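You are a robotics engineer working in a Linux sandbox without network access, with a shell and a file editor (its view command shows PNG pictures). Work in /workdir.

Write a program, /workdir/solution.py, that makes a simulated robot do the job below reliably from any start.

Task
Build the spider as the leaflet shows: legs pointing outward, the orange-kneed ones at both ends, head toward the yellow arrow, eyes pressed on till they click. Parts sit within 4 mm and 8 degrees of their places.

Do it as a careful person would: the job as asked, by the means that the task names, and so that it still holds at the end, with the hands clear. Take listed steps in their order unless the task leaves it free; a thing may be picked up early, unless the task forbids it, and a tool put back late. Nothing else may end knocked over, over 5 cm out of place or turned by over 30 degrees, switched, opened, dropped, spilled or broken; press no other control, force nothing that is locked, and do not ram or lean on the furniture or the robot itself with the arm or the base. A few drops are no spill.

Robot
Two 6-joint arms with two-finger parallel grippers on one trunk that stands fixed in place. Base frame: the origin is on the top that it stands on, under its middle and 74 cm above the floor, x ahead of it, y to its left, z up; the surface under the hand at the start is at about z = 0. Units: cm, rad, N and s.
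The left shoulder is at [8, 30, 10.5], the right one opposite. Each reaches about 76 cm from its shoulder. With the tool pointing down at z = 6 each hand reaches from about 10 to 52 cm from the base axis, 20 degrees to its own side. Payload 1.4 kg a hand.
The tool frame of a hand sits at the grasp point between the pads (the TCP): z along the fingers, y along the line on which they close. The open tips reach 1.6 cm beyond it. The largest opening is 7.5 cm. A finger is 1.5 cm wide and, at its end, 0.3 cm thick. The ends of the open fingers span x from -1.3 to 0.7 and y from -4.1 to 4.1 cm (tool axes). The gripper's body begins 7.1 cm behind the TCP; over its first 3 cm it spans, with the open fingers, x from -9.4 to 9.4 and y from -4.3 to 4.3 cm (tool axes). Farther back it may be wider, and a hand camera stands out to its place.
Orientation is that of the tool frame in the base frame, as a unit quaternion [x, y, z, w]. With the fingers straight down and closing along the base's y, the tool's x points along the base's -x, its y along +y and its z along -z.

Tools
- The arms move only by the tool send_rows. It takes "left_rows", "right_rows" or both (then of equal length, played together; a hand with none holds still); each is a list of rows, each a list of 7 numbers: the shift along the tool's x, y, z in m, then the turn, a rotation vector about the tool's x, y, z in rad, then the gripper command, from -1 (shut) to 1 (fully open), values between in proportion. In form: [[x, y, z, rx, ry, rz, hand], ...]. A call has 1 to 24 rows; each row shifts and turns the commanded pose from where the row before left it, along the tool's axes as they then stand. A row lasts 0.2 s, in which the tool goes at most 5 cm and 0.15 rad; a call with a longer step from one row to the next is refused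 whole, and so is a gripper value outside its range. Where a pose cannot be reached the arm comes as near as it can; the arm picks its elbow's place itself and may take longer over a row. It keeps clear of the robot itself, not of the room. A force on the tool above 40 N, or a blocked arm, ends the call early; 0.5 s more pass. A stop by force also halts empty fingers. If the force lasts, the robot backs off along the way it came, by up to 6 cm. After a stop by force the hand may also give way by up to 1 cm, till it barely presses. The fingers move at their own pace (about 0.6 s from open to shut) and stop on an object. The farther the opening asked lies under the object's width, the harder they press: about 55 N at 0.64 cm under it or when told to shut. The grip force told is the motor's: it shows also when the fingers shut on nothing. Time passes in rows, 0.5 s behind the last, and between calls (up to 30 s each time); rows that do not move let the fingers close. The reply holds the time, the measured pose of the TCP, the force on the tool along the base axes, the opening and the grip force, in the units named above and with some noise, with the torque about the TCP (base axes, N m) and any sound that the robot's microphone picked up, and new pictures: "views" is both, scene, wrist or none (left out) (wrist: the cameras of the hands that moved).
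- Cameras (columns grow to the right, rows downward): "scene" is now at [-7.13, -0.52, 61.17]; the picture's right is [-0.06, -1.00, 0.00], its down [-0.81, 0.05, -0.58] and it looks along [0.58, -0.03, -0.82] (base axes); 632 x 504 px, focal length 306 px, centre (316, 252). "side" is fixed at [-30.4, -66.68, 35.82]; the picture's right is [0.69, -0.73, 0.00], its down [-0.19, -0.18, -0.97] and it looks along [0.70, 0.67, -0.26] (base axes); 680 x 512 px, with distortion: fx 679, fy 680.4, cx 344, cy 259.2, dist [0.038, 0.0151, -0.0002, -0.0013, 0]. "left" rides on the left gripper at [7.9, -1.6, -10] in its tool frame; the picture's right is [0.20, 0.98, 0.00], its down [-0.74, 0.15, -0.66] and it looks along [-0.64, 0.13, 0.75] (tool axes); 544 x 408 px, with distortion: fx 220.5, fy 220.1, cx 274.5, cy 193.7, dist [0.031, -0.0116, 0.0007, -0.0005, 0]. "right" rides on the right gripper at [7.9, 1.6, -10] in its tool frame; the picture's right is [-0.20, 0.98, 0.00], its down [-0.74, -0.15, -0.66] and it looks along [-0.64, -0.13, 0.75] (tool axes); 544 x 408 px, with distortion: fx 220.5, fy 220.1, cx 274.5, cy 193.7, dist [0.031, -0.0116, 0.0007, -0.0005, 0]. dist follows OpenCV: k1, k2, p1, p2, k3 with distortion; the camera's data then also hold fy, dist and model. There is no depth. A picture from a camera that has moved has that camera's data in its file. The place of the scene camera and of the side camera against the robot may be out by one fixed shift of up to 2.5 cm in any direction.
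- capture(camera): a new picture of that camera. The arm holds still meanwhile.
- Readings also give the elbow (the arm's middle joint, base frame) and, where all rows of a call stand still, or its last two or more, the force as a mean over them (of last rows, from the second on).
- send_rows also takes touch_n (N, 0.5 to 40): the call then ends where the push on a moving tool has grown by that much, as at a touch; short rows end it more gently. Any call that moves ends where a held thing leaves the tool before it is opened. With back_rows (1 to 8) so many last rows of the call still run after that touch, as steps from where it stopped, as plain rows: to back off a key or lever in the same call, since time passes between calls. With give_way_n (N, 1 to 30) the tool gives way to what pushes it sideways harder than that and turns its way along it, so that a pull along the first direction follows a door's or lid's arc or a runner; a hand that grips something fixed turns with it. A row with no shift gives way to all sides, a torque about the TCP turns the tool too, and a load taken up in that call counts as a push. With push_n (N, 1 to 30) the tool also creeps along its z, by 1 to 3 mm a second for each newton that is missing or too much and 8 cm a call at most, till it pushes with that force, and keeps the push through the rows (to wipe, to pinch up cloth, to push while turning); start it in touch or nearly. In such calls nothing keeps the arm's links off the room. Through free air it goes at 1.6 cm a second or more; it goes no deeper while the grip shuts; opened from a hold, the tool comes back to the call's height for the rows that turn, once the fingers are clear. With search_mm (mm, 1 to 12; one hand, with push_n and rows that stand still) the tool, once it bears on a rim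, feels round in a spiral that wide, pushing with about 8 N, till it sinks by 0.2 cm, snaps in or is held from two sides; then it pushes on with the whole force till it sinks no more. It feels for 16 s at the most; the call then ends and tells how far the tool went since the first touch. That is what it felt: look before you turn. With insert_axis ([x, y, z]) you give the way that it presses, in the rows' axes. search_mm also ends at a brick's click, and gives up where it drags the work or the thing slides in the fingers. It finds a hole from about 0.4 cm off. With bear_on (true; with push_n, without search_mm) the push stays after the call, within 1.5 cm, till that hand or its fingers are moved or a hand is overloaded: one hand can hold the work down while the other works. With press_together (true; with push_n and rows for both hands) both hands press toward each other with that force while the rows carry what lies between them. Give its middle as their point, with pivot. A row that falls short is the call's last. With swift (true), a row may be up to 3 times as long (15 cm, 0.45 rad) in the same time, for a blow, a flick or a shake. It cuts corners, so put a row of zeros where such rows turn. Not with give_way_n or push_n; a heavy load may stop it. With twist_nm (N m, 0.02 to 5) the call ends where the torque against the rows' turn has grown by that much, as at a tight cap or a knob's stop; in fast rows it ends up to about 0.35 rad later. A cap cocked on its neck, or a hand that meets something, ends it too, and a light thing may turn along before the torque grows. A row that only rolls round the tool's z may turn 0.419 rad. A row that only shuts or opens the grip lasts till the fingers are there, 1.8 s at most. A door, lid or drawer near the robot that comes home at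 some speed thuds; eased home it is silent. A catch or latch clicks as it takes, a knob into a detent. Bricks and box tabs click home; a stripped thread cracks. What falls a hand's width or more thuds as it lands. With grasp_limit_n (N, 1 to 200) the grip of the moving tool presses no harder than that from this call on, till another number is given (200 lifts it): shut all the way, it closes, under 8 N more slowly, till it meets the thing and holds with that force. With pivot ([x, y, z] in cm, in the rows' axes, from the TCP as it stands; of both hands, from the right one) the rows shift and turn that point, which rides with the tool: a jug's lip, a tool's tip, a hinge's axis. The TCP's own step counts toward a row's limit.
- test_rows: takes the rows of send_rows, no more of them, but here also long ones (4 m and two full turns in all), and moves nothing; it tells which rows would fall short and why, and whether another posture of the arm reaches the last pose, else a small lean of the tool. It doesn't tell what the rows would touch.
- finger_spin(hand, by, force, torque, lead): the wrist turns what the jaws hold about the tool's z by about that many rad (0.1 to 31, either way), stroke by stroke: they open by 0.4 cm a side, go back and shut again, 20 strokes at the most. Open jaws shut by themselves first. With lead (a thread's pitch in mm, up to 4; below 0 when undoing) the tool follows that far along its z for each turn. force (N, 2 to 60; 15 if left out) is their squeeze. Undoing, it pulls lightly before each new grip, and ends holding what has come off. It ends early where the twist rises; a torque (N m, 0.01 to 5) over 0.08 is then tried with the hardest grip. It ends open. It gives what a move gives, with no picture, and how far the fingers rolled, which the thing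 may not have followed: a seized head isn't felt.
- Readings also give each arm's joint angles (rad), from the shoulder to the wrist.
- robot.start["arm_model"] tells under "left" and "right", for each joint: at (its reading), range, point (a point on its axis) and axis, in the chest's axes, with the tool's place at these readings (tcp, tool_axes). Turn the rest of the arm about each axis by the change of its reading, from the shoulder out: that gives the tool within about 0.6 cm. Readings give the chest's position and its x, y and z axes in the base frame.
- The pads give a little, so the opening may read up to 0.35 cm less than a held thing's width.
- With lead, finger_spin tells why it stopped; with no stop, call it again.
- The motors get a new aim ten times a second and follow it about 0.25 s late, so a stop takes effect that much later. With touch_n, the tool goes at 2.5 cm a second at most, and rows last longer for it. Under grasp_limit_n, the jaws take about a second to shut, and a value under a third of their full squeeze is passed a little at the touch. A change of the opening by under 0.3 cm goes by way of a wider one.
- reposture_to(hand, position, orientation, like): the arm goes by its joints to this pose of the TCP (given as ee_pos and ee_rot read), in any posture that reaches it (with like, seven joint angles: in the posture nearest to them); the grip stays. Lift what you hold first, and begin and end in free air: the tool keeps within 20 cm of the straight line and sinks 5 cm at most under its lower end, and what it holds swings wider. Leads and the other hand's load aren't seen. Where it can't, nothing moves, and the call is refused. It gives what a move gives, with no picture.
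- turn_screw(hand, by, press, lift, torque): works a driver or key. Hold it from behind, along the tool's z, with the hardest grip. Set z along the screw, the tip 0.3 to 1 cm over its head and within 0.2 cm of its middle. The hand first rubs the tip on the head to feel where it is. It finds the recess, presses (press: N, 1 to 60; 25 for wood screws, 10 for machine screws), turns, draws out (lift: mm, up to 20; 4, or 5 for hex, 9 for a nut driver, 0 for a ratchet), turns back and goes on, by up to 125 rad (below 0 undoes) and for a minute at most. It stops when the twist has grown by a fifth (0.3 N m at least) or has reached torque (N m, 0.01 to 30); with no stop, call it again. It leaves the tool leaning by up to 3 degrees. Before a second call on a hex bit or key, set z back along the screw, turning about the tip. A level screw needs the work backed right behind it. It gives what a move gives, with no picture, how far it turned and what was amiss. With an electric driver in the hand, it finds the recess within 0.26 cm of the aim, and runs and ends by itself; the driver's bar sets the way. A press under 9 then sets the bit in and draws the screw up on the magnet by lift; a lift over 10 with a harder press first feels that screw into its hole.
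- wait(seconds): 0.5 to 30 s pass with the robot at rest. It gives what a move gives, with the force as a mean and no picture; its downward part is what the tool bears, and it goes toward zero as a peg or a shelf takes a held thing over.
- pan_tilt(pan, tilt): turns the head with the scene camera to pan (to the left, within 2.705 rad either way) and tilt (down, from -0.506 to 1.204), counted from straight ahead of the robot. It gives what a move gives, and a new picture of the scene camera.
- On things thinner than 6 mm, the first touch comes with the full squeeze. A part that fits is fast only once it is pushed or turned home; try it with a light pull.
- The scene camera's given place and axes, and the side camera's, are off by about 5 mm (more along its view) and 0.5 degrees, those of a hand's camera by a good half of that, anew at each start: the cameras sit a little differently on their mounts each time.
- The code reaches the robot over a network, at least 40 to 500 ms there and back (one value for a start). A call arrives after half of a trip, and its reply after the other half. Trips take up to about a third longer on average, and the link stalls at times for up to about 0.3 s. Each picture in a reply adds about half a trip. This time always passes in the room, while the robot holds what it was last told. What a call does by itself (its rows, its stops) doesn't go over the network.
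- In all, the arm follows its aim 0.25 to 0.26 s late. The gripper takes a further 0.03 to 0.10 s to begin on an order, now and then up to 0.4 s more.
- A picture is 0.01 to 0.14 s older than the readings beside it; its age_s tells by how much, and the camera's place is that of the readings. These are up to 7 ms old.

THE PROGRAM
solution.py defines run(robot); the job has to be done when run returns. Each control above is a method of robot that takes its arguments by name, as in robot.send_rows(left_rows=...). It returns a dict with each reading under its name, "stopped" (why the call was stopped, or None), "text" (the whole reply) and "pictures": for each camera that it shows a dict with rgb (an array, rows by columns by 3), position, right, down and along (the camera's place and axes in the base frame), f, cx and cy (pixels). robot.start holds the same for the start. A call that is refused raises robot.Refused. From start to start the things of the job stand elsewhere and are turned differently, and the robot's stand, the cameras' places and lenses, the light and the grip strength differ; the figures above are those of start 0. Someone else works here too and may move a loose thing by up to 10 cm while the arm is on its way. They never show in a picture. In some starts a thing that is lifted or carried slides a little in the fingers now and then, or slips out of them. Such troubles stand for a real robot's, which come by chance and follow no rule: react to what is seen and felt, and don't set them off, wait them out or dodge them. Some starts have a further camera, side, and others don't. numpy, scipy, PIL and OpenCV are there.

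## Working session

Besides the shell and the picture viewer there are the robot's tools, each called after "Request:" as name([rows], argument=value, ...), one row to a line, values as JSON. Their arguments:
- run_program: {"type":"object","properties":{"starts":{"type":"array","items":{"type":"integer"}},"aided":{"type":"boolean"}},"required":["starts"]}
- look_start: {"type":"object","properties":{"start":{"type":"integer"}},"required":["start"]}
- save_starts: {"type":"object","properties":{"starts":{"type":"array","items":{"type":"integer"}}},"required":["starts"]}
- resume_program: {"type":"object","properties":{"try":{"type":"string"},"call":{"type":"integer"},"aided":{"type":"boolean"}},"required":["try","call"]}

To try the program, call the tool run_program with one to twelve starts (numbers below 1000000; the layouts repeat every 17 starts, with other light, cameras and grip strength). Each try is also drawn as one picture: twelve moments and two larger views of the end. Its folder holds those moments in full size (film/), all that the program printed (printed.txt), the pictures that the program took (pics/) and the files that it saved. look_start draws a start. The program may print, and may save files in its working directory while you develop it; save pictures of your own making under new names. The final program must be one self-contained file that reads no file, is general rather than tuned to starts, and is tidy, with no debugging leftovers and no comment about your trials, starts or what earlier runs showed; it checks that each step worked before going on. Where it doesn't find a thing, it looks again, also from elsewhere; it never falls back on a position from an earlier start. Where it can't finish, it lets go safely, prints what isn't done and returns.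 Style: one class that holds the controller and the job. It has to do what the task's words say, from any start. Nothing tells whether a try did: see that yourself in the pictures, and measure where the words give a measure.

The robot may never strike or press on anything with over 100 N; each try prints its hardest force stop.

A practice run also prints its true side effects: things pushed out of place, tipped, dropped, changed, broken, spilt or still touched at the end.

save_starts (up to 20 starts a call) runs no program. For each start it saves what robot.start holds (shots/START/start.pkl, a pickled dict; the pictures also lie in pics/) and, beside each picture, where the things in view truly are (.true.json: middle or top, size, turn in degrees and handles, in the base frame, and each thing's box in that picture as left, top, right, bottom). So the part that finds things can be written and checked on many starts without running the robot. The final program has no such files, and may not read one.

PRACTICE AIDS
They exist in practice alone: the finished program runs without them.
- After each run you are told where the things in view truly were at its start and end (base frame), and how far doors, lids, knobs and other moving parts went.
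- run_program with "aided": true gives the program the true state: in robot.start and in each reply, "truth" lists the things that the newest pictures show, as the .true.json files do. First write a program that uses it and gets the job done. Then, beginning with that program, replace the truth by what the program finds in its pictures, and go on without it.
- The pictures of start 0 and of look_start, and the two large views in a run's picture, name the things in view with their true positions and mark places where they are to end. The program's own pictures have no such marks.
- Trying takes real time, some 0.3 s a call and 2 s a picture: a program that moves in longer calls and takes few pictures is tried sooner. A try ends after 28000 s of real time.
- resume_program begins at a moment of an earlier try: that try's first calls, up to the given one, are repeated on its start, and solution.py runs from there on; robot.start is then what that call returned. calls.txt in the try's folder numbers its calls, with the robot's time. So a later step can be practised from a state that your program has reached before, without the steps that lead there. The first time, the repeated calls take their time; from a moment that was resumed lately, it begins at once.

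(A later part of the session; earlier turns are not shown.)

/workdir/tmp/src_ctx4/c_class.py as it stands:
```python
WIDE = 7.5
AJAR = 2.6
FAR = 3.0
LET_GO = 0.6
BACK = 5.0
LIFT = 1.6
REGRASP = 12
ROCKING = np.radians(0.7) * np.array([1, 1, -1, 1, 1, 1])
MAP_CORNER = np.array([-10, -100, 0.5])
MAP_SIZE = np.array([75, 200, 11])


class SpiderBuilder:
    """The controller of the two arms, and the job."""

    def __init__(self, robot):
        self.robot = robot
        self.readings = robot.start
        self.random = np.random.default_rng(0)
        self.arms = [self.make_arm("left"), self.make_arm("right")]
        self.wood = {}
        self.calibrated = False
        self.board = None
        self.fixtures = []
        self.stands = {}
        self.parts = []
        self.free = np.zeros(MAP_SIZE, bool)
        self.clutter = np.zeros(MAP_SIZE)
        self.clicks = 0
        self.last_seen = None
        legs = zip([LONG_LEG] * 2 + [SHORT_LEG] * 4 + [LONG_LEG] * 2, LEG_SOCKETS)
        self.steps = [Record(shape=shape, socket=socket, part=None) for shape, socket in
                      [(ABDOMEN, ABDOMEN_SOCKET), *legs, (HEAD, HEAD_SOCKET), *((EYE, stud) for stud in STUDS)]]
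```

```bash
cd /workdir; ls; wc -l src/*; cat src/build.sh; cat src/x_dev.py; cat src/x_res0.py
```

```text
__pycache__
crop.py
dev
mont.py
pics
runs
shots
solution.py
src
start0
tmp
   109 src/a_head.py
   114 src/b2_models.py
   106 src/b_shapes.py
     6 src/build.sh
    35 src/c_class.py
   276 src/d_vision.py
   368 src/e_motion.py
   234 src/f_parts.py
    80 src/g_plan.py
   226 src/h_job.py
    56 src/x_collect.py
    50 src/x_dev.py
    29 src/x_map.py
    17 src/x_res0.py
    14 src/x_survey.py
    61 src/x_t.py
  1781 total
#!/bin/bash
# build.sh tail.py : dev build; build.sh : final build
cd /workdir/src
if [ -n "$1" ]; then cat a_head.py b_shapes.py b2_models.py [c-h]_*.py $1 > ../solution.py
else cat a_head.py b_shapes.py b2_models.py [c-h]_*.py z_run.py | grep -v '#DEV' > ../solution.py; fi
python -m py_compile ../solution.py


import pickle,time,copy,traceback,os
np.set_printoptions(precision=2,suppress=True,linewidth=200)
SHAPES={x.name:x for x in (*LEGS,ABDOMEN,HEAD,EYE)}
class Pick(pickle.Pickler):
    def persistent_id(s,o):
        if isinstance(o,Record) and SHAPES.get(getattr(o,'name',None)) is o: return o.name
class Dev(SpiderBuilder):
    n=0
    def log(s,*a):
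        with open('log.txt','a') as f: print('%.0f'%s.readings['time'],*a,file=f)
    def note(s,tag,*a):
        if tag=='move':
            m=a[0]; a=(m.part.shape.name,m.arm.name,'cost %.1f w%.1f'%(m.cost,m.width),m.part.pose[:3,3],'tilt %.0f'%angle(m.part.pose[:3,2],UP),'>',m.stop.pose[:3,3],'tool %.0f>%.0f'%(angle((m.part.pose@m.grasp)[:3,2],-UP),angle((m.stop.pose@m.grasp)[:3,2],-UP)),m.stop.last)
            s.log('MOVE',*a); return
        s.log('  ',tag,*[np.round(x,2) if isinstance(x,(list,float)) else x for x in a])
    def dump(s,tag,*a):
        Dev.n+=1; d=dict(s.__dict__); d['robot']=d['troubles']=None; d['readings']={k:v for k,v in s.readings.items() if k!='pictures'}
        d['clutter']=s.clutter.astype('f2')
        os.makedirs('dump',exist_ok=True)
        with open('dump/%03d.pkl'%Dev.n,'wb') as f: Pick(f).dump((d,(tag,)+a))
        if tag=='locate':
            v,p,_,pose,best=a; s.log('     #%d'%Dev.n,'locate',p.shape.name,'%.2f'%best,[x.play for x in v],untwist(inverse(p.pose)@pose)*np.repeat([1,57.3],3))
        else: s.log('     #%d'%Dev.n,tag)
    def identify(s,p,v):
        a=super().identify(p,v); s.log('     identify',p.shape.name,len(v),'%.2f'%a,moved(p.pose,p.shape.centre)[0].round(1),'tilt %.0f'%angle(p.pose[:3,2],UP)); return a
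    def send(s,*a,**k):
        try: super().send(*a,**k)
        finally:
            for l in s.readings['text'].split('\n'):
                if not l.startswith(('left_','right_','time','chest','head pan')) and l.strip() and 'joints allow' not in l: s.log('  TEXT',l[:300])
    def look(s,arm):
        c=s.robot.capture
        class R:
            def capture(_,**k):
                r=c(**k)
                if 'heard' in r['text']: s.log('  CAPTURE',r['text'])
                return r
        keep,s.robot=s.robot,R()
        try: return super().look(arm)
        finally: s.robot=keep
    def advance(s,step):
        try: super().advance(step)
        except RuntimeError as e: s.log('TROUBLE',e); s.dump('trouble'); raise
def run(robot):
    s=Dev(robot)
    try: s.build()
    except Exception: s.log(traceback.format_exc()); s.dump('crash'); print('CRASH')
    s.log('cpu',time.process_time())
class Unp(pickle.Unpickler):
    def persistent_load(s,n): return SHAPES[n]
def resume(robot,run,n):
    d,out=Unp(open(f'/workdir/runs/{run}/dump/{n:03d}.pkl','rb')).load(); s=Dev.__new__(Dev); s.__dict__=d; s.clutter=s.clutter.astype(float); s.robot=robot; s.troubles=(RuntimeError,robot.Refused); return s
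def crop(s,v,c,r,n=260):
    z=np.array(c)-v.pose[:3,3]; d=norm(z); z/=d; a=unit(np.cross(z,[0,0,1.])); b=np.cross(z,a)
    g=np.linspace(-r,r,n); X=np.array(c)+g[None,:,None]*a+g[:,None,None]*b
    uv=s.project(v,X).astype('f4'); im=cv2.remap(v.rgb,uv[...,0],uv[...,1],cv2.INTER_CUBIC)
    return (255*(im/255.)**.6).astype('u1')
FILM=[]
def snap(s,c,r,arms=None):
    keep=[(a.slack,a.read) for a in s.arms]
    FILM.append(np.vstack([crop(s,s.look(a),c,r) for a in arms or s.arms])); F=FILM+[FILM[0]*0]*(-len(FILM)%5)
    cv2.imwrite('strip.png',np.vstack([np.hstack(F[i:i+5]) for i in range(0,len(F),5)])[...,::-1])
    for a,k in zip(s.arms,keep): a.slack,a.read=k
def grasp_of(s,arm,part):
    g=inverse(part.pose)@s.aimed(arm)@shift(z=BACK); return part.shape.grasps[norm(untwist(inverse(g)@part.shape.grasps)*np.repeat([1,5],3),axis=1).argmin()]
```

```bash
cd /workdir; cat src/h_job.py
```

```text
    # ---------------------------------------------------------------------------- handling

    def locate(self, part, views, doubt, tries=1):
        """Corrects a part's pose, which is good to so many cm and rad, from some pictures. Tells whether they show it."""
        doubt, pivot = np.repeat(doubt, 3), frame(pos=part.shape.centre)
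        best, pose = 0, part.pose
        for spread in np.linspace(0, 3, tries):
            start = part.pose @ pivot @ twist(self.random.normal(size=6) * doubt * spread) @ inverse(pivot)
            found, tally = self.fit(part, start, views, doubt)
            if self.agreement(tally) > best + 0.03:
                best, pose = self.agreement(tally), found
            if best > 0.7:
                break
        self.dump("locate", views, part, doubt, pose, best)  #DEV
        if best > 0.45:
            part.pose = pose
        return best > 0.45

    def lost(self, part, how):
        """Forgets where a part is, so that it is looked for anew, and gives the trouble to raise."""
        self.parts = [other for other in self.parts if other is not part]
        self.last_seen = moved(part.pose, part.shape.centre)[0]
        return RuntimeError(f"the {part.shape.name} {how}")

    def pick(self, move):
        """Takes hold of a part, after a look at whether it is still there."""
        arm, part = move.arm, move.part
        way_in = self.joints(arm, part.pose @ move.grasp @ shift(z=[-BACK, -BACK / 2, 0]))
        spare = next((spare for spare in (1.6, 1.2, 0.9)
                      if self.room(arm, way_in, self.obstacles(arm, part), move.width + spare).min() > spare / 3), LET_GO)
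        self.set_fingers(arm, move.width + spare)
        self.travel(arm, way_in[0])
        self.nudge(arm)
        if not self.locate(part, [self.look(arm)], (0.12, 0.02), tries=4):
            raise self.lost(part, "is no longer where it was")
        self.ease(arm, part.pose @ move.grasp)
        for _ in range(3):
            error = (part.pose @ move.grasp - self.tool(arm))[:3, 3]
            self.note("at grasp", error)  #DEV
            if norm(error) < 0.13:
                break
            self.nudge(arm, error)
        self.set_fingers(arm, 0)
        self.note("grip", self.opening(arm), move.width)  #DEV
        if abs(self.opening(arm) - move.width) > 0.25 + 0.06 * move.width:
            self.let_go(arm, max(move.width, self.opening(arm)))
            raise self.lost(part, "has escaped the fingers")
        arm.part, arm.grip = part, inverse(move.grasp)

    def let_go(self, arm, width):
        arm.part = None
        self.set_fingers(arm, width + LET_GO)
        self.ease(arm, self.aimed(arm) @ shift(z=-BACK), calm=0, rocking=0.6)

    @staticmethod
    def above(arm, goal, height):
        return shift(z=height) @ goal @ inverse(arm.grip)

    def track(self, arm, watchers, doubt):
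        """Finds out how a part sits in the fingers."""
        views = [self.look(watcher) for watcher in watchers]
        part = arm.part
        part.pose = self.tool(arm) @ arm.grip
        if not self.locate(part, views, doubt, tries=25):
            raise RuntimeError(f"the {part.shape.name} is not to be made out in the fingers")
        arm.grip = inverse(self.tool(arm)) @ part.pose
        return views

    def watch(self, arm, goal):
        """Takes the other hand's camera to where it sees a socket across the view of this hand's."""
        target = goal[:3, 3] + UP
        watcher, along = self.other(arm), unit((target - (self.tool(arm) @ arm.mount)[:3, 3])[:2])

        def across(q):
            return -3 * (unit((target - (self.forward(watcher, q) @ watcher.mount)[:, :3, 3])[:, :2]) @ along) ** 2

        arm.claimed = self.joints(arm, self.above(arm, goal, 0) @ shift(z=[0, -BACK]))
        try:
            self.face(watcher, target, 17, steep=(25, 50), part=arm.part, merit=across)
        finally:
            arm.claimed = []

    def hover(self, arm, goal):
        """Holds the part in the hand just over its socket."""
        peg = arm.part.shape.peg
        wanted, tip = shift(z=peg + HOVER) @ goal, (0, 0, 0 if arm.part.shape is EYE else -peg)
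        self.ease(arm, wanted @ inverse(arm.grip))
        for tolerance in (0.07, 0.08, 0.1, 0.12):
            self.look(arm)
            error = (moved(wanted, tip) - moved(self.tool(arm) @ arm.grip, tip))[0]
            self.note("hover", error)  #DEV
            if norm(error[:2]) < tolerance:
                return
            self.nudge(arm, error)

    def sink(self, arm, goal, depth, radii):
        """Aims the part's seat so far below its place and rubs. Tells how far above its place it has stayed."""
        self.slide(arm, shift(z=(self.above(arm, goal, -depth) - self.aimed(arm))[2, 3]) @ self.aimed(arm), 0.3, rest=0)
        self.rub(arm, radii)
        self.look(arm)
        self.note("sunk", depth, max(radii), (self.tool(arm) @ arm.grip - goal)[:3, 3], self.readings[arm.name + "_ft_force"], self.clicks)  #DEV
        return (self.tool(arm) @ arm.grip - goal)[2, 3]

    def push_home(self, arm, goal, depths, clicks):
        """Pushes ever harder till a part is on its seat, or an eye has clicked. Tells whether it is home."""
        for depth in depths:
            height = self.sink(arm, goal, depth, np.linspace(0.5, 0, 12))
            home = self.clicks > clicks if arm.part.shape is EYE else height < 0.1
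            if home:
                break
        self.ease(arm, self.tool(arm))
        return home

    def insert(self, arm, goal, base):
        """Brings the part in the hand over its socket, under the eyes of both hands' cameras, and pushes it home."""
        part, peg, clicks = arm.part, arm.part.shape.peg, self.clicks
        self.travel(arm, self.joints(arm, self.above(arm, goal, part.shape.lift)))
        part.pose = self.tool(arm) @ arm.grip
        self.watch(arm, goal)
        circles = np.r_[0.5, np.ones(9), 0.5, 0]
        for _ in range(5):
            views = self.track(arm, self.arms, (0.3, 0.06))
            if base:
                socket = inverse(base.pose) @ goal
                self.locate(base, views, (0.1, 0.02))
                goal = base.pose @ socket
            self.hover(arm, goal)
            if any(self.sink(arm, goal, 0.8 - peg, radius * circles) < peg - 0.4 for radius in (0.35, 0.5, 0.7)):
                break
            self.slide(arm, shift(z=1.5) @ self.aimed(arm), 0.5, rest=0)
            self.ease(arm, self.above(arm, goal, part.shape.lift), calm=6)
        else:
            raise RuntimeError(f"the {part.shape.name} doesn't find its socket")
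        if not self.push_home(arm, goal, (0.5, 1, 1.6), clicks) and part.shape is EYE:
            self.set_fingers(arm, self.opening(arm) + LET_GO)
            arm.grip = arm.grip @ shift(z=-1.25)
            self.ease(arm, self.above(arm, goal, HOVER))
            self.set_fingers(arm, LET_GO)
            self.push_home(arm, goal, (0.5, 1, 2, 3), clicks)
        part.pose = goal
        self.let_go(arm, self.opening(arm))
        if not self.locate(part, [self.look(arm) for arm in self.arms], (0.2, 0.04), tries=10):
            raise self.lost(part, "hasn't stayed where it was put")
        self.note("left", untwist(inverse(goal) @ part.pose) * np.repeat([1, 57.3], 3))  #DEV

    def put_down(self, arm, pose):
        part = arm.part
        self.travel(arm, self.joints(arm, self.above(arm, pose, part.shape.lift)))
        self.track(arm, [arm], (0.1, 0.03))
        self.ease(arm, self.above(arm, pose, 0))
        part.pose, part.studied = pose, False
        self.let_go(arm, self.opening(arm))

    def deliver(self, arm, stop, base):
        """Lifts the part in a hand and takes it to a stop. Where that fails twice, any other stop will do."""
        part = arm.part
        for attempt in range(5):
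            try:
                if self.room(arm, self.posture(arm)[None], self.obstacles(arm))[0] < 0.7:
                    self.slide(arm, shift(z=3) @ self.tool(arm), 0.7)
                self.park(self.other(arm))
                stop = self.refuge(arm) if attempt > 1 else stop
                return self.insert(arm, stop.pose, base) if stop.socket else self.put_down(arm, stop.pose)
            except self.troubles as trouble:
                if not arm.part:
                    raise
                print(trouble)
                self.note("TROUBLE", trouble)  #DEV
                self.readings, part.pose = self.robot.wait(seconds=1.5), self.tool(arm) @ arm.grip
                if self.opening(arm) < 0.3:
                    arm.part = None
                    raise self.lost(part, "has slipped out of the fingers")

    # ----------------------------------------------------------------------------- the job

    def base(self, step):
        return self.steps[-3].part if step.shape is EYE else None

    def goal(self, step):
        return (self.base(step).pose if step.shape is EYE else self.board) @ step.socket

    def in_place(self, step, part):
        error = untwist(inverse(self.goal(step)) @ part.pose)
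        lean = angle(part.pose[:3, 2], UP) / 3 if step.shape is EYE else np.degrees(norm(error[3:]))
        return norm(error[:3]) < 0.33 and lean < 7

    def advance(self, step):
        """Makes one move toward getting a step of the leaflet done."""
        if self.missing(step.shape):
            near, self.last_seen = self.last_seen, None
            self.survey(near)
        loose = [part for part in self.parts if part.shape is step.shape and all(done.part is not part for done in self.steps)]
        if not loose:
            raise RuntimeError(f"no {step.shape.name} is to be seen")
        for part in loose:
            if not part.studied and not (part.shape in LEGS and part.pose[2, 2] > 0.95) and not self.study(part):
                raise self.lost(part, "is no longer where it was")
        for arm in self.arms:
            self.park(arm)
        move = self.plan(loose, self.goal(step))
        self.note("move", move)  #DEV
        clicks = self.clicks
        self.pick(move)
        self.deliver(move.arm, move.stop, self.base(step))
        if not move.arm.part and self.in_place(step, move.part) and (step.shape is not EYE or self.clicks > clicks):
            step.part = move.part
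        self.park(self.other(move.arm))

    def build(self):
        self.raise_arms()
        self.get_bearings()
        for step in self.steps:
            for _ in range(10):
                try:
                    self.advance(step)
                except self.troubles as trouble:
                    print(trouble)
                    self.setbacks += 1
                if any(arm.part for arm in self.arms):
                    return
                if step.part:
                    break
            if step.shape is HEAD and not step.part:
                return
        for arm in self.arms:
            self.park(arm)
```

```bash
cd /workdir; cat src/a_head.py src/b_shapes.py src/b2_models.py src/c_class.py
```

```text
"""Builds the spider prop: abdomen, eight legs, head and two eyes, in the leaflet's order.

The web printed on the board is the yardstick by which both arms and their cameras are
calibrated. Parts are found by fitting their shapes to pictures from several sides: where they lie,
in the fingers above their socket, and once they are let go. Poses are 4x4 matrices in the base
frame and lengths are in cm.
"""
from itertools import islice
from types import SimpleNamespace as Record

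import cv2
import numpy as np
from scipy import ndimage
from scipy.optimize import least_squares
from scipy.spatial import ConvexHull
from scipy.spatial.distance import cdist
from scipy.spatial.transform import Rotation

PALE, DARK, RED, ORANGE, YELLOW, PURPLE, WOOD, UNSEEN = range(8)
UP = np.array([0, 0, 1.0])
norm = np.linalg.norm


# ---------------------------------------------------------------------------------- geometry

def frame(rot=np.eye(3), pos=(0, 0, 0)):
    rot, pos = np.asarray(rot, float), np.asarray(pos, float)
    pose = np.zeros(np.broadcast_shapes(rot.shape[:-2], pos.shape[:-1]) + (4, 4))
    pose[..., :3, :3], pose[..., :3, 3], pose[..., 3, 3] = rot, pos, 1
    return pose


def shift(x=0, y=0, z=0):
    return frame(pos=np.stack(np.broadcast_arrays(x, y, z), -1))


def twist(vector):
    """The pose for a shift and a rotation vector, given as six numbers."""
    vector = np.asarray(vector, float)
    rot = Rotation.from_rotvec(vector[..., 3:].reshape(-1, 3)).as_matrix()
    return frame(rot.reshape(vector.shape[:-1] + (3, 3)), vector[..., :3])


def untwist(pose):
    return np.concatenate([pose[..., :3, 3], Rotation.from_matrix(pose[..., :3, :3]).as_rotvec()], -1)


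def turn(axis, degrees):
    return twist(np.multiply.outer(np.radians(degrees), np.eye(6)[3 + "xyz".index(axis)]))


def inverse(pose):
    back = np.swapaxes(pose[..., :3, :3], -1, -2)
    return frame(back, -(back @ pose[..., :3, 3:])[..., 0])


def moved(pose, points):
    """Points, or spheres as x, y, z and radius, carried along by one pose or by many."""
    points = np.atleast_2d(points)
    out = np.empty(pose.shape[:-2] + points.shape)
    out[..., :3] = points[:, :3] @ np.swapaxes(pose[..., :3, :3], -1, -2) + pose[..., None, :3, 3]
    out[..., 3:] = points[:, 3:]
    return out


def unit(vectors):
    return vectors / np.maximum(norm(vectors, axis=-1, keepdims=True), 1e-9)


def pointing(z, y=(0.001, 1, 0.002)):
    """The orientation with the given z axis whose y axis is nearest to the given one."""
    z = unit(np.asarray(z, float))
    x = unit(np.cross(y, z))
    return np.stack([x, np.cross(z, x), z], -1)


def angle(a, b):
    return np.degrees(np.arccos(np.clip((unit(a) * unit(b)).sum(-1), -1, 1)))


def lattice(*axes):
    return np.stack(np.meshgrid(*axes, indexing="ij"), -1).reshape(-1, len(axes)).astype(float)


def directions(count):
    """Unit vectors spread evenly over the sphere."""
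    z, around = 1 - (2 * np.arange(count) + 1) / count, np.arange(count) * np.pi * (3 - 5 ** 0.5)
    return np.c_[np.sqrt(1 - z * z) * np.cos(around), np.sqrt(1 - z * z) * np.sin(around), z]


def trace(origin, rays, things):
    """What each unit ray meets first: the numbers of the thing and of its solid, and its colour."""
    depth = np.full(len(rays), np.inf)
    found = np.tile([-1, -1, WOOD], (len(rays), 1))
    for i, (pose, solids) in enumerate(things):
        start, ways = (origin - pose[:3, 3]) @ pose[:3, :3], rays @ pose[:3, :3]
        offsets = np.array([s.centre for s in solids]) - start
        reach = (offsets ** 2).sum(1) - np.array([s.radius for s in solids]) ** 2
        near = np.maximum(ways @ offsets.T, 0) ** 2 > reach
        for j in np.flatnonzero(near.any(0)):
            rows, planes = np.flatnonzero(near[:, j]), solids[j].planes
            slope = ways[rows] @ planes[:, :3].T + 1e-12
            cross = -(planes[:, :3] @ start + planes[:, 3]) / slope
            enter = np.where(slope < 0, cross, 0).max(1)
            hit = (enter < np.where(slope > 0, cross, np.inf).min(1)) & (enter < depth[rows])
            depth[rows[hit]], found[rows[hit]] = enter[hit], (i, j, solids[j].colour)
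    return found.T


# ------------------------------------------------------------------------------------ shapes

def solid(colour, *points):
    """The convex hull of some points."""
    hull = ConvexHull(np.vstack(points))
    corners = hull.points[hull.vertices]
    centre = (corners.min(0) + corners.max(0)) / 2
    return Record(colour=colour, corners=corners, centre=centre, radius=norm(corners - centre, axis=1).max(),
                  planes=np.unique(hull.equations.round(5), axis=0), faces=hull.points[hull.simplices],
                  normals=hull.equations[:, :3])


def block(colour, pose, half):
    return solid(colour, moved(pose, lattice(*[(-size, size) for size in half])))


def ball(centre, radii, count=70):
    return centre + directions(count) * radii


def oval(a, b, z, y=0, power=2, count=24):
    around = np.arange(count) * 2 * np.pi / count
    rim = np.c_[np.cos(around), np.sin(around)]
    return np.c_[rim / norm(rim, power, axis=1, keepdims=True) * (a, b) + (0, y), np.full(count, z)]


def square(half, z):
    return lattice([-half, half], [-half, half], [z])


def rod(a, b, radius_a, radius_b):
    way = np.subtract(b, a)
    ends = np.r_[oval(radius_a, radius_a, 0, count=16), oval(radius_b, radius_b, norm(way), count=16)]
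    return moved(frame(pointing(way), a), ends)


def beads(a, b, radius_a, radius_b, count):
    return np.linspace([*a, radius_a], [*b, radius_b], count)


BOARD_TOP = 1.6
BOARD_RIM = np.vstack([lattice([-15, 15], [-11.5, 11.5]), lattice([-10.5, 10.5], [-16, 16])])
LEG_SOCKETS = [shift(side * x, y, 5.2) @ turn("z", 90 - side * (90 - heading))
               for x, y, heading in ((1.66, 3.01, 52.5), (2.12, 1.04, 17), (2.12, -1.04, -17), (1.66, -3.01, -52.5))
               for side in (1, -1)]
ABDOMEN_SOCKET = shift(0, 9.9, 3.45)
HEAD_SOCKET = shift(0, -7, 3.65)
STUDS = [shift(1.16, 0, 2.62), shift(-1.16, 0, 2.62)]
BOARD_SOLIDS = [
    solid(PURPLE, *(np.c_[BOARD_RIM, np.full(8, z)] for z in (0, BOARD_TOP))),
    solid(DARK, oval(3.2, 4.5, BOARD_TOP, power=2.3), oval(3.3, 4.6, 4.2, power=2.3), oval(3, 4.3, 5.05, power=2.3)),
    *(solid(UNSEEN, moved(socket, np.r_[square(0.76, 0), square(0.76, -0.2)])) for socket in LEG_SOCKETS),
    solid(UNSEEN, moved(ABDOMEN_SOCKET, np.r_[square(1.08, 0), square(1.08, -2)])),
    solid(UNSEEN, moved(HEAD_SOCKET, np.r_[square(0.97, 0), square(0.97, -2)]))]
STAND_SOCKETS = shift(0, np.array([-6.3, -2.1, 2.1, 6.3]), 4.8)
STAND_BOXES = {side: [(np.eye(4), (16, 8.5, 1.2)), (np.eye(4), (1.7, 8.5, 3)), (np.eye(4), (1, 7.3, 4.8)),
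                      (shift(-10, 3.9 * side), (1.5, 1.5, 3.2))] for side in (1, -1)}
STAND_SOLIDS = {side: [block(WOOD, *box) for box in boxes] for side, boxes in STAND_BOXES.items()}

# A finger in sections: z, least x, greatest x and thickness, in the tool's axes.
FINGER = np.array([[1.6, -0.4, 0.3, 0.2], [1.2, -0.9, 0.6, 0.3], [0.6, -1.6, 0.65, 0.45], [0, -2.1, 0.75, 0.55],
                   [-1, -3, 0.8, 0.9], [-2, -3.8, 0.8, 1.35], [-3, -5, 0.8, 1.75], [-4, -6.5, 0.8, 2.15],
                   [-5, -8.8, 0.8, 2.45], [-6, -9.4, 0.8, 2.55], [-7.6, -9.4, 0.8, 2.55]])
HAND_SOLIDS = [solid(DARK, lattice([-9.6, 1], [-4.7, 4.7], [-10, -5.9])),
               solid(DARK, rod((-4.4, 0, -9), (-4.4, 0, -21), 3.2, 4.5))]
CAMERA_SOLIDS = [solid(DARK, rod((-2, 0, -12), (11, 0, -11), 1.5, 4))]
HAND_SPHERES = np.vstack([lattice([-8.2, -5.6, -3, -0.4], [-3.2, 0, 3.2], [-7.8], [2.3]),
                          lattice([-8.2], [-3, 0, 3], [-9.8], [2.1]),
                          beads((-4.4, 0, -11), (-4.4, 0, -14), 3.7, 3.9, 2)])


def finger_solids(side):
    corners = [lattice([low, high], [0, side * thick], [z]) for z, low, high, thick in FINGER]
    return [solid(DARK, *corners[:7]), solid(DARK, *corners[6:])]


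def finger_spheres():
    """Spheres that fill the finger on the +y side when it is shut, with more to spare toward its root."""
    rows = []
    for z, low, high, thick in FINGER:
        half, spare = thick / 2, np.clip(-0.08 * z, 0, 0.4)
        rows.append(beads((low + half, half + spare, min(z, 1.5)), (high - half, half + spare, min(z, 1.5)),
                          half + spare, half + spare, 2 if z > 1.5 else 4))
    return np.vstack(rows)


def web_lines():
    """Points on the printed web and the way in which its threads run there."""
    threads = []
    along = np.linspace(0.15, 0.85, 5)
    for spoke in np.radians(np.arange(15, 360, 30)):
        threads.append(np.outer(np.arange(4.7, 17, 0.75), [np.cos(spoke), np.sin(spoke)]))
        around = spoke + np.radians(30) * along
        sag = 1 - 0.019 * np.sin(np.pi * along) - 0.212 * along * (1 - along)
        threads += [(3.6 + 2.25 * ring) * np.c_[sag * np.cos(around), sag * np.sin(around)] for ring in range(1, 7)]
    threads = [np.c_[thread * (1, 32 / 30), np.full(len(thread), BOARD_TOP)] for thread in threads]
    points, ways = np.vstack(threads), np.vstack([np.gradient(thread, axis=0) for thread in threads])
    inside = beyond_board(points) < -0.4
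    return points[inside], unit(ways[inside])


def beyond_board(points):
    x, y = np.abs(points[..., 0]), np.abs(points[..., 1])
    return np.max([x - 15, y - 16, (x + y - 26.5) / 2 ** 0.5], axis=0)


LEVEL_LINES = turn("z", np.arange(0, 180, 15))[:, :3, 0]


def pinches(centre, across, width, depths, cost=0.0, step=7.5):
    """Poses of the tool that pinch a point along a line, from all round; each with its width and its cost."""
    around = frame(pointing(across, (0.001, 0, 1)), centre) @ turn("x", [90, -90])[:, None] @ turn("y", np.arange(0, 360, step))
    return [(pose @ shift(depth / 8, 0, depth - 1.6), width, cost + 1.5 * (depths[0] - depth))
            for pose in around.reshape(-1, 4, 4) for depth in depths]


def make_shape(name, solids, spheres, centre, peg, rests, grasps, spins=(0,), lift=3.2):
    """A kind of part, with its origin where it meets its seat. It can lie with any of its rests pointing down."""
    poses, widths, costs = map(np.array, zip(*grasps))
    hand = np.concatenate([moved(poses @ shift(0, side * (widths / 2 + spare), -back), FINGER_SPHERES * (1, side, 1, 1))
                           for side in (1, -1) for spare, back in ((0.15, 0), (0.5, 2))] + [moved(poses, HAND_SPHERES)], 1)
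    clear = np.ones(len(poses), bool)
    for piece in solids:
        owners, inside = np.repeat(np.arange(len(poses)), hand.shape[1]), hand.reshape(-1, 4)
        for plane in np.random.default_rng(0).permutation(piece.planes):
            behind = inside[:, :3] @ plane[:3] + plane[3] < 0.9 * inside[:, 3]
            owners, inside = owners[behind], inside[behind]
        clear[owners] = False
    corners = np.vstack([s.corners for s in solids])
    rests = inverse(frame(pointing(-np.array(rests, float), (0.002, 1, 0.0001))))
    bulk = lattice(*(np.arange(low - 1.2, high + 1.3, 0.33) for low, high in zip(corners.min(0), corners.max(0))))
    outside = (cdist(bulk, spheres[:, :3]) - spheres[:, 3]).min(1)
    bulk, outside = bulk[outside < 1.3], outside[outside < 1.3]
    picks = np.random.default_rng(0)
    core = picks.choice(bulk[outside < -0.15], 600)
    core = core[np.any([(core @ s.planes[:, :3].T + s.planes[:, 3]).max(1) < -0.2 for s in solids if s.colour != PALE], axis=0)]
    lies = rests if rests[:, 2, 2].max() > 0.9 else np.r_[rests, [shift(z=-corners[:, 2].min())] * 4]
    return Record(name=name, bulk=bulk, core=core[:50], halo=picks.choice(bulk[np.abs(outside - 0.7) < 0.1], 50), lies=lies,
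                  solids=solids, spheres=spheres, centre=np.array(centre, float), peg=peg, lift=lift, corners=corners,
                  colour=solids[0].colour, radius=norm(corners - centre, axis=1).max(), spins=turn("z", spins),
                  rests=shift(z=-moved(rests, corners)[..., 2].min(1)) @ rests,
                  grasps=poses[clear], widths=widths[clear], costs=costs[clear])


def peg_solid(half, length=1.6):
    return solid(PALE, square(half, 0), square(half, -length))


def leg_shape(name, colour, knee, ankle, foot):
    hip, knee, ankle, foot = (np.array([x, 0, z]) for x, z in ((0, 0.92), knee, ankle, (foot, -3.4)))
    solids = [solid(DARK, rod((0, 0, 0), (0, 0, 1.25), 0.62, 0.6)), solid(DARK, rod(hip, knee, 0.61, 0.61)),
              solid(colour, ball(knee, 0.77)), solid(DARK, rod(knee, ankle, 0.62, 0.5)), solid(colour, ball(ankle, 0.6)),
              solid(DARK, rod(ankle, foot, 0.5, 0.21), ball(foot, 0.21, 20)), peg_solid(0.39, 1.42)]
    spheres = np.r_[beads((0, 0, -1), (0, 0, 0.2), 0.5, 0.6, 3), beads(hip, knee, 0.65, 0.75, 9),
                    beads(knee, ankle, 0.7, 0.6, 8)[1:], beads(ankle, foot, 0.55, 0.25, 9)[1:]]
    grasps = []
    for a, b, share, cost in ((hip, knee, 0.45, 0), (hip, knee, 0.65, 0.6), (knee, ankle, 0.35, 3)):
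        for roll in range(-75, 91, 15):
            across = Rotation.from_rotvec(np.radians(roll) * unit(b - a)).apply([0, 1, 0])
            grasps += pinches(a + share * (b - a), across, 1.2, (1.3, 0.45), cost + abs(roll) / 15, 15)
    return make_shape(name, solids, spheres, (knee[0], 0, 2.5), 1.42, [(0.03, 1, 0), (0.03, -1, 0)], grasps)


def abdomen_shape():
    centre, radii = np.array([0, 0, 2.94]), np.array([2.88, 4.81, 2.8])
    solids = [solid(DARK, ball(centre, radii, 300)), solid(DARK, oval(1.13, 1.13, 0), oval(1.13, 1.13, 1.2)), peg_solid(0.63)]
    for mirror in np.array([[1, 1, 1], [-1, 1, 1]]):
        solids.append(solid(PALE, rod((0.5, 4.2, 2.77), (0.5, 5.6, 2.57), 0.42, 0.17) * mirror))
        for apex, half, slope in ((-0.8, 1.32, 0.91), (1.06, 1.63, 0.77), (2.83, 1.32, 0.86)):
            x, back = lattice(np.linspace(0, half, 5), [0, 0.63]).T
            flat = np.c_[x, apex - back - slope * x]
            chevron = np.c_[flat, radii[2] * np.sqrt(1 - ((flat / radii[:2]) ** 2).sum(1)) + 0.03] * mirror
            solids.append(solid(ORANGE, centre + chevron, centre + 0.97 * chevron))
    spheres = np.r_[[[0, y, 2.94, r] for y, r in ((0, 2.88), (1.6, 2.62), (-1.6, 2.62), (2.9, 1.93), (-2.9, 1.93), (5, 0.8))],
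                    beads((0, 0, -1), (0, 0, 0.6), 0.75, 1.2, 3)]
    rolled = {roll: np.array([np.cos(np.radians(roll)), 0, np.sin(np.radians(roll))]) for roll in range(-90, 211, 15)}
    grasps = sum((pinches(centre, rolled[roll], 5.7, (2, 0.9), abs(roll) / 45) for roll in range(-75, 91, 15)), [])
    grasps += sum((pinches(centre + (0, y, 0), rolled[roll], 5.4, (0.9,), 4) for roll in (75, 90, 105) for y in (-2.1, 2.1)), [])
    return make_shape("abdomen", solids, spheres, centre, 1.6, [rolled[roll] for roll in (-90, *range(-30, 211, 30))], grasps)


def head_shape():
    rings = ((1.35, 0), (2.3, 0.77), (2.42, 2.08), (2.17, 2.62))
    solids = [solid(DARK, *(oval(a, 0.8 * a, z, power=2.6) for a, z in rings)), peg_solid(0.52)]
    spheres = [beads((0, 0, -1.1), (0, 0, -0.3), 0.62, 0.7, 2)]
    for mirror in np.array([[1, 1, 1], [-1, 1, 1]]):
        root, bend, tip, stud = mirror * np.array([(0.92, -1.4, 1.37), (0.94, -2.78, 0.73), (0.88, -3.28, -0.88), STUDS[0][:3, 3]])
        solids += [solid(PALE, rod(root, bend, 0.47, 0.47)), solid(PALE, rod(bend, tip, 0.41, 0.06)),
                   solid(PALE, stud + np.r_[oval(0.4, 0.4, -0.2), oval(0.4, 0.4, 0.73), oval(0.3, 0.3, 0.85)])]
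        spheres += [lattice([1.15 * mirror[0]], [-0.62, 0.62], [1.38], [1.25]), [[*stud[:2], 3.1, 0.45]],
                    beads(root, bend, 0.5, 0.5, 3)[1:], beads(bend, tip, 0.5, 0.15, 4)[1:]]
    centre = (0, 0, 1.5)
    grasps = (pinches(centre, (1, 0, 0), 4.75, (1.2, 0.6)) + pinches((0, 0, 2), (0, 1, 0), 3.8, (0.45,))
              + pinches(centre, (1, 0.5, 0), 4.65, (1.2, 0.6), 2) + pinches(centre, (1, -0.5, 0), 4.65, (1.2, 0.6), 2)
              + pinches((0, 0, -0.9), (1, 0, 0), 1.05, (0.6,), 4) + pinches((0, 0, -0.9), (0, 1, 0), 1.05, (0.6,), 4))
    grasps += sum((pinches(stud[:3, 3] + 0.6 * UP, across, 0.78, (0.35,), 25) for stud in STUDS for across in LEVEL_LINES), [])
    rests = [(0, 0, -1), (0, -0.23, -0.97), (0, 0.87, -0.48), (0, 1, -0.08), (0, 0.5, 0.86), (0, -0.5, 0.86),
             (1, 0, -0.1), (-1, 0, -0.1), (0.8, 0, -0.6), (-0.8, 0, -0.6)]
    return make_shape("head", solids, np.vstack(spheres), centre, 1.6, rests, grasps)


def eye_shape():
    dome = [oval(0.83 * np.cos(a), 0.83 * np.cos(a), 1.16 + 0.78 * np.sin(a)) for a in np.radians([0, 20, 40, 60, 78])]
    spins = np.arange(0, 360, 30)
    grasps = sum((pinches((0, 0, 1.05), across, 1.62, (0.45,)) for across in LEVEL_LINES), [])
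    grasps += pinches((0, 0, 0.95), (0, 0, 1), 1.9, (0.5,), 4)
    solids = [solid(RED, oval(0.83, 0.83, 0), *dome), solid(DARK, oval(0.42, 0.42, -0.01), oval(0.42, 0.42, 0.01))]
    return make_shape("eye", solids, beads((0, 0, 0.7), (0, 0, 1.1), 0.85, 0.85, 2),
                      (0, 0, 0.95), 0.85, [(0, 0, -1), (1, 0, 0.1), (0.2, 0, 1)], grasps, spins, lift=5.2)


FINGER_SOLIDS = {side: finger_solids(side) for side in (1, -1)}
FINGER_SPHERES = finger_spheres()
WEB_POINTS, WEB_WAYS = web_lines()
LONG_LEG = leg_shape("long leg", ORANGE, (4.92, 5.6), (10.47, 2.68), 13.72)
SHORT_LEG = leg_shape("short leg", PALE, (3.92, 4.42), (8.38, 2.1), 11.03)
LEGS = (LONG_LEG, SHORT_LEG)
ABDOMEN, HEAD, EYE = abdomen_shape(), head_shape(), eye_shape()


WIDE = 7.5
AJAR = 2.6
FAR = 3.0
LET_GO = 0.6
BACK = 5.0
REGRASP = 12
HOVER = 0.45
ROCKING = np.radians(1.1) * np.array([1, 1, -1, 1, 1, 1])
MAP_CORNER = np.array([-10, -100, 0.5])
MAP_SIZE = np.array([75, 200, 11])


class SpiderBuilder:
    """The controller of the two arms, and the job."""

    def __init__(self, robot):
        self.robot = robot
        self.readings = robot.start
        self.troubles = (RuntimeError, robot.Refused)
        self.random = np.random.default_rng(0)
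        self.arms = [self.make_arm("left"), self.make_arm("right")]
        self.wood = {}
        self.calibrated = False
        self.board = None
        self.fixtures = []
        self.stands = {}
        self.parts = []
        self.free = np.zeros(MAP_SIZE, bool)
        self.clutter = np.zeros(MAP_SIZE)
        self.clicks = self.setbacks = 0
        self.last_seen = None
        legs = zip([LONG_LEG] * 2 + [SHORT_LEG] * 4 + [LONG_LEG] * 2, LEG_SOCKETS)
        self.steps = [Record(shape=shape, socket=socket, part=None) for shape, socket in
                      [(ABDOMEN, ABDOMEN_SOCKET), *legs, (HEAD, HEAD_SOCKET), *((EYE, stud) for stud in STUDS)]]
```

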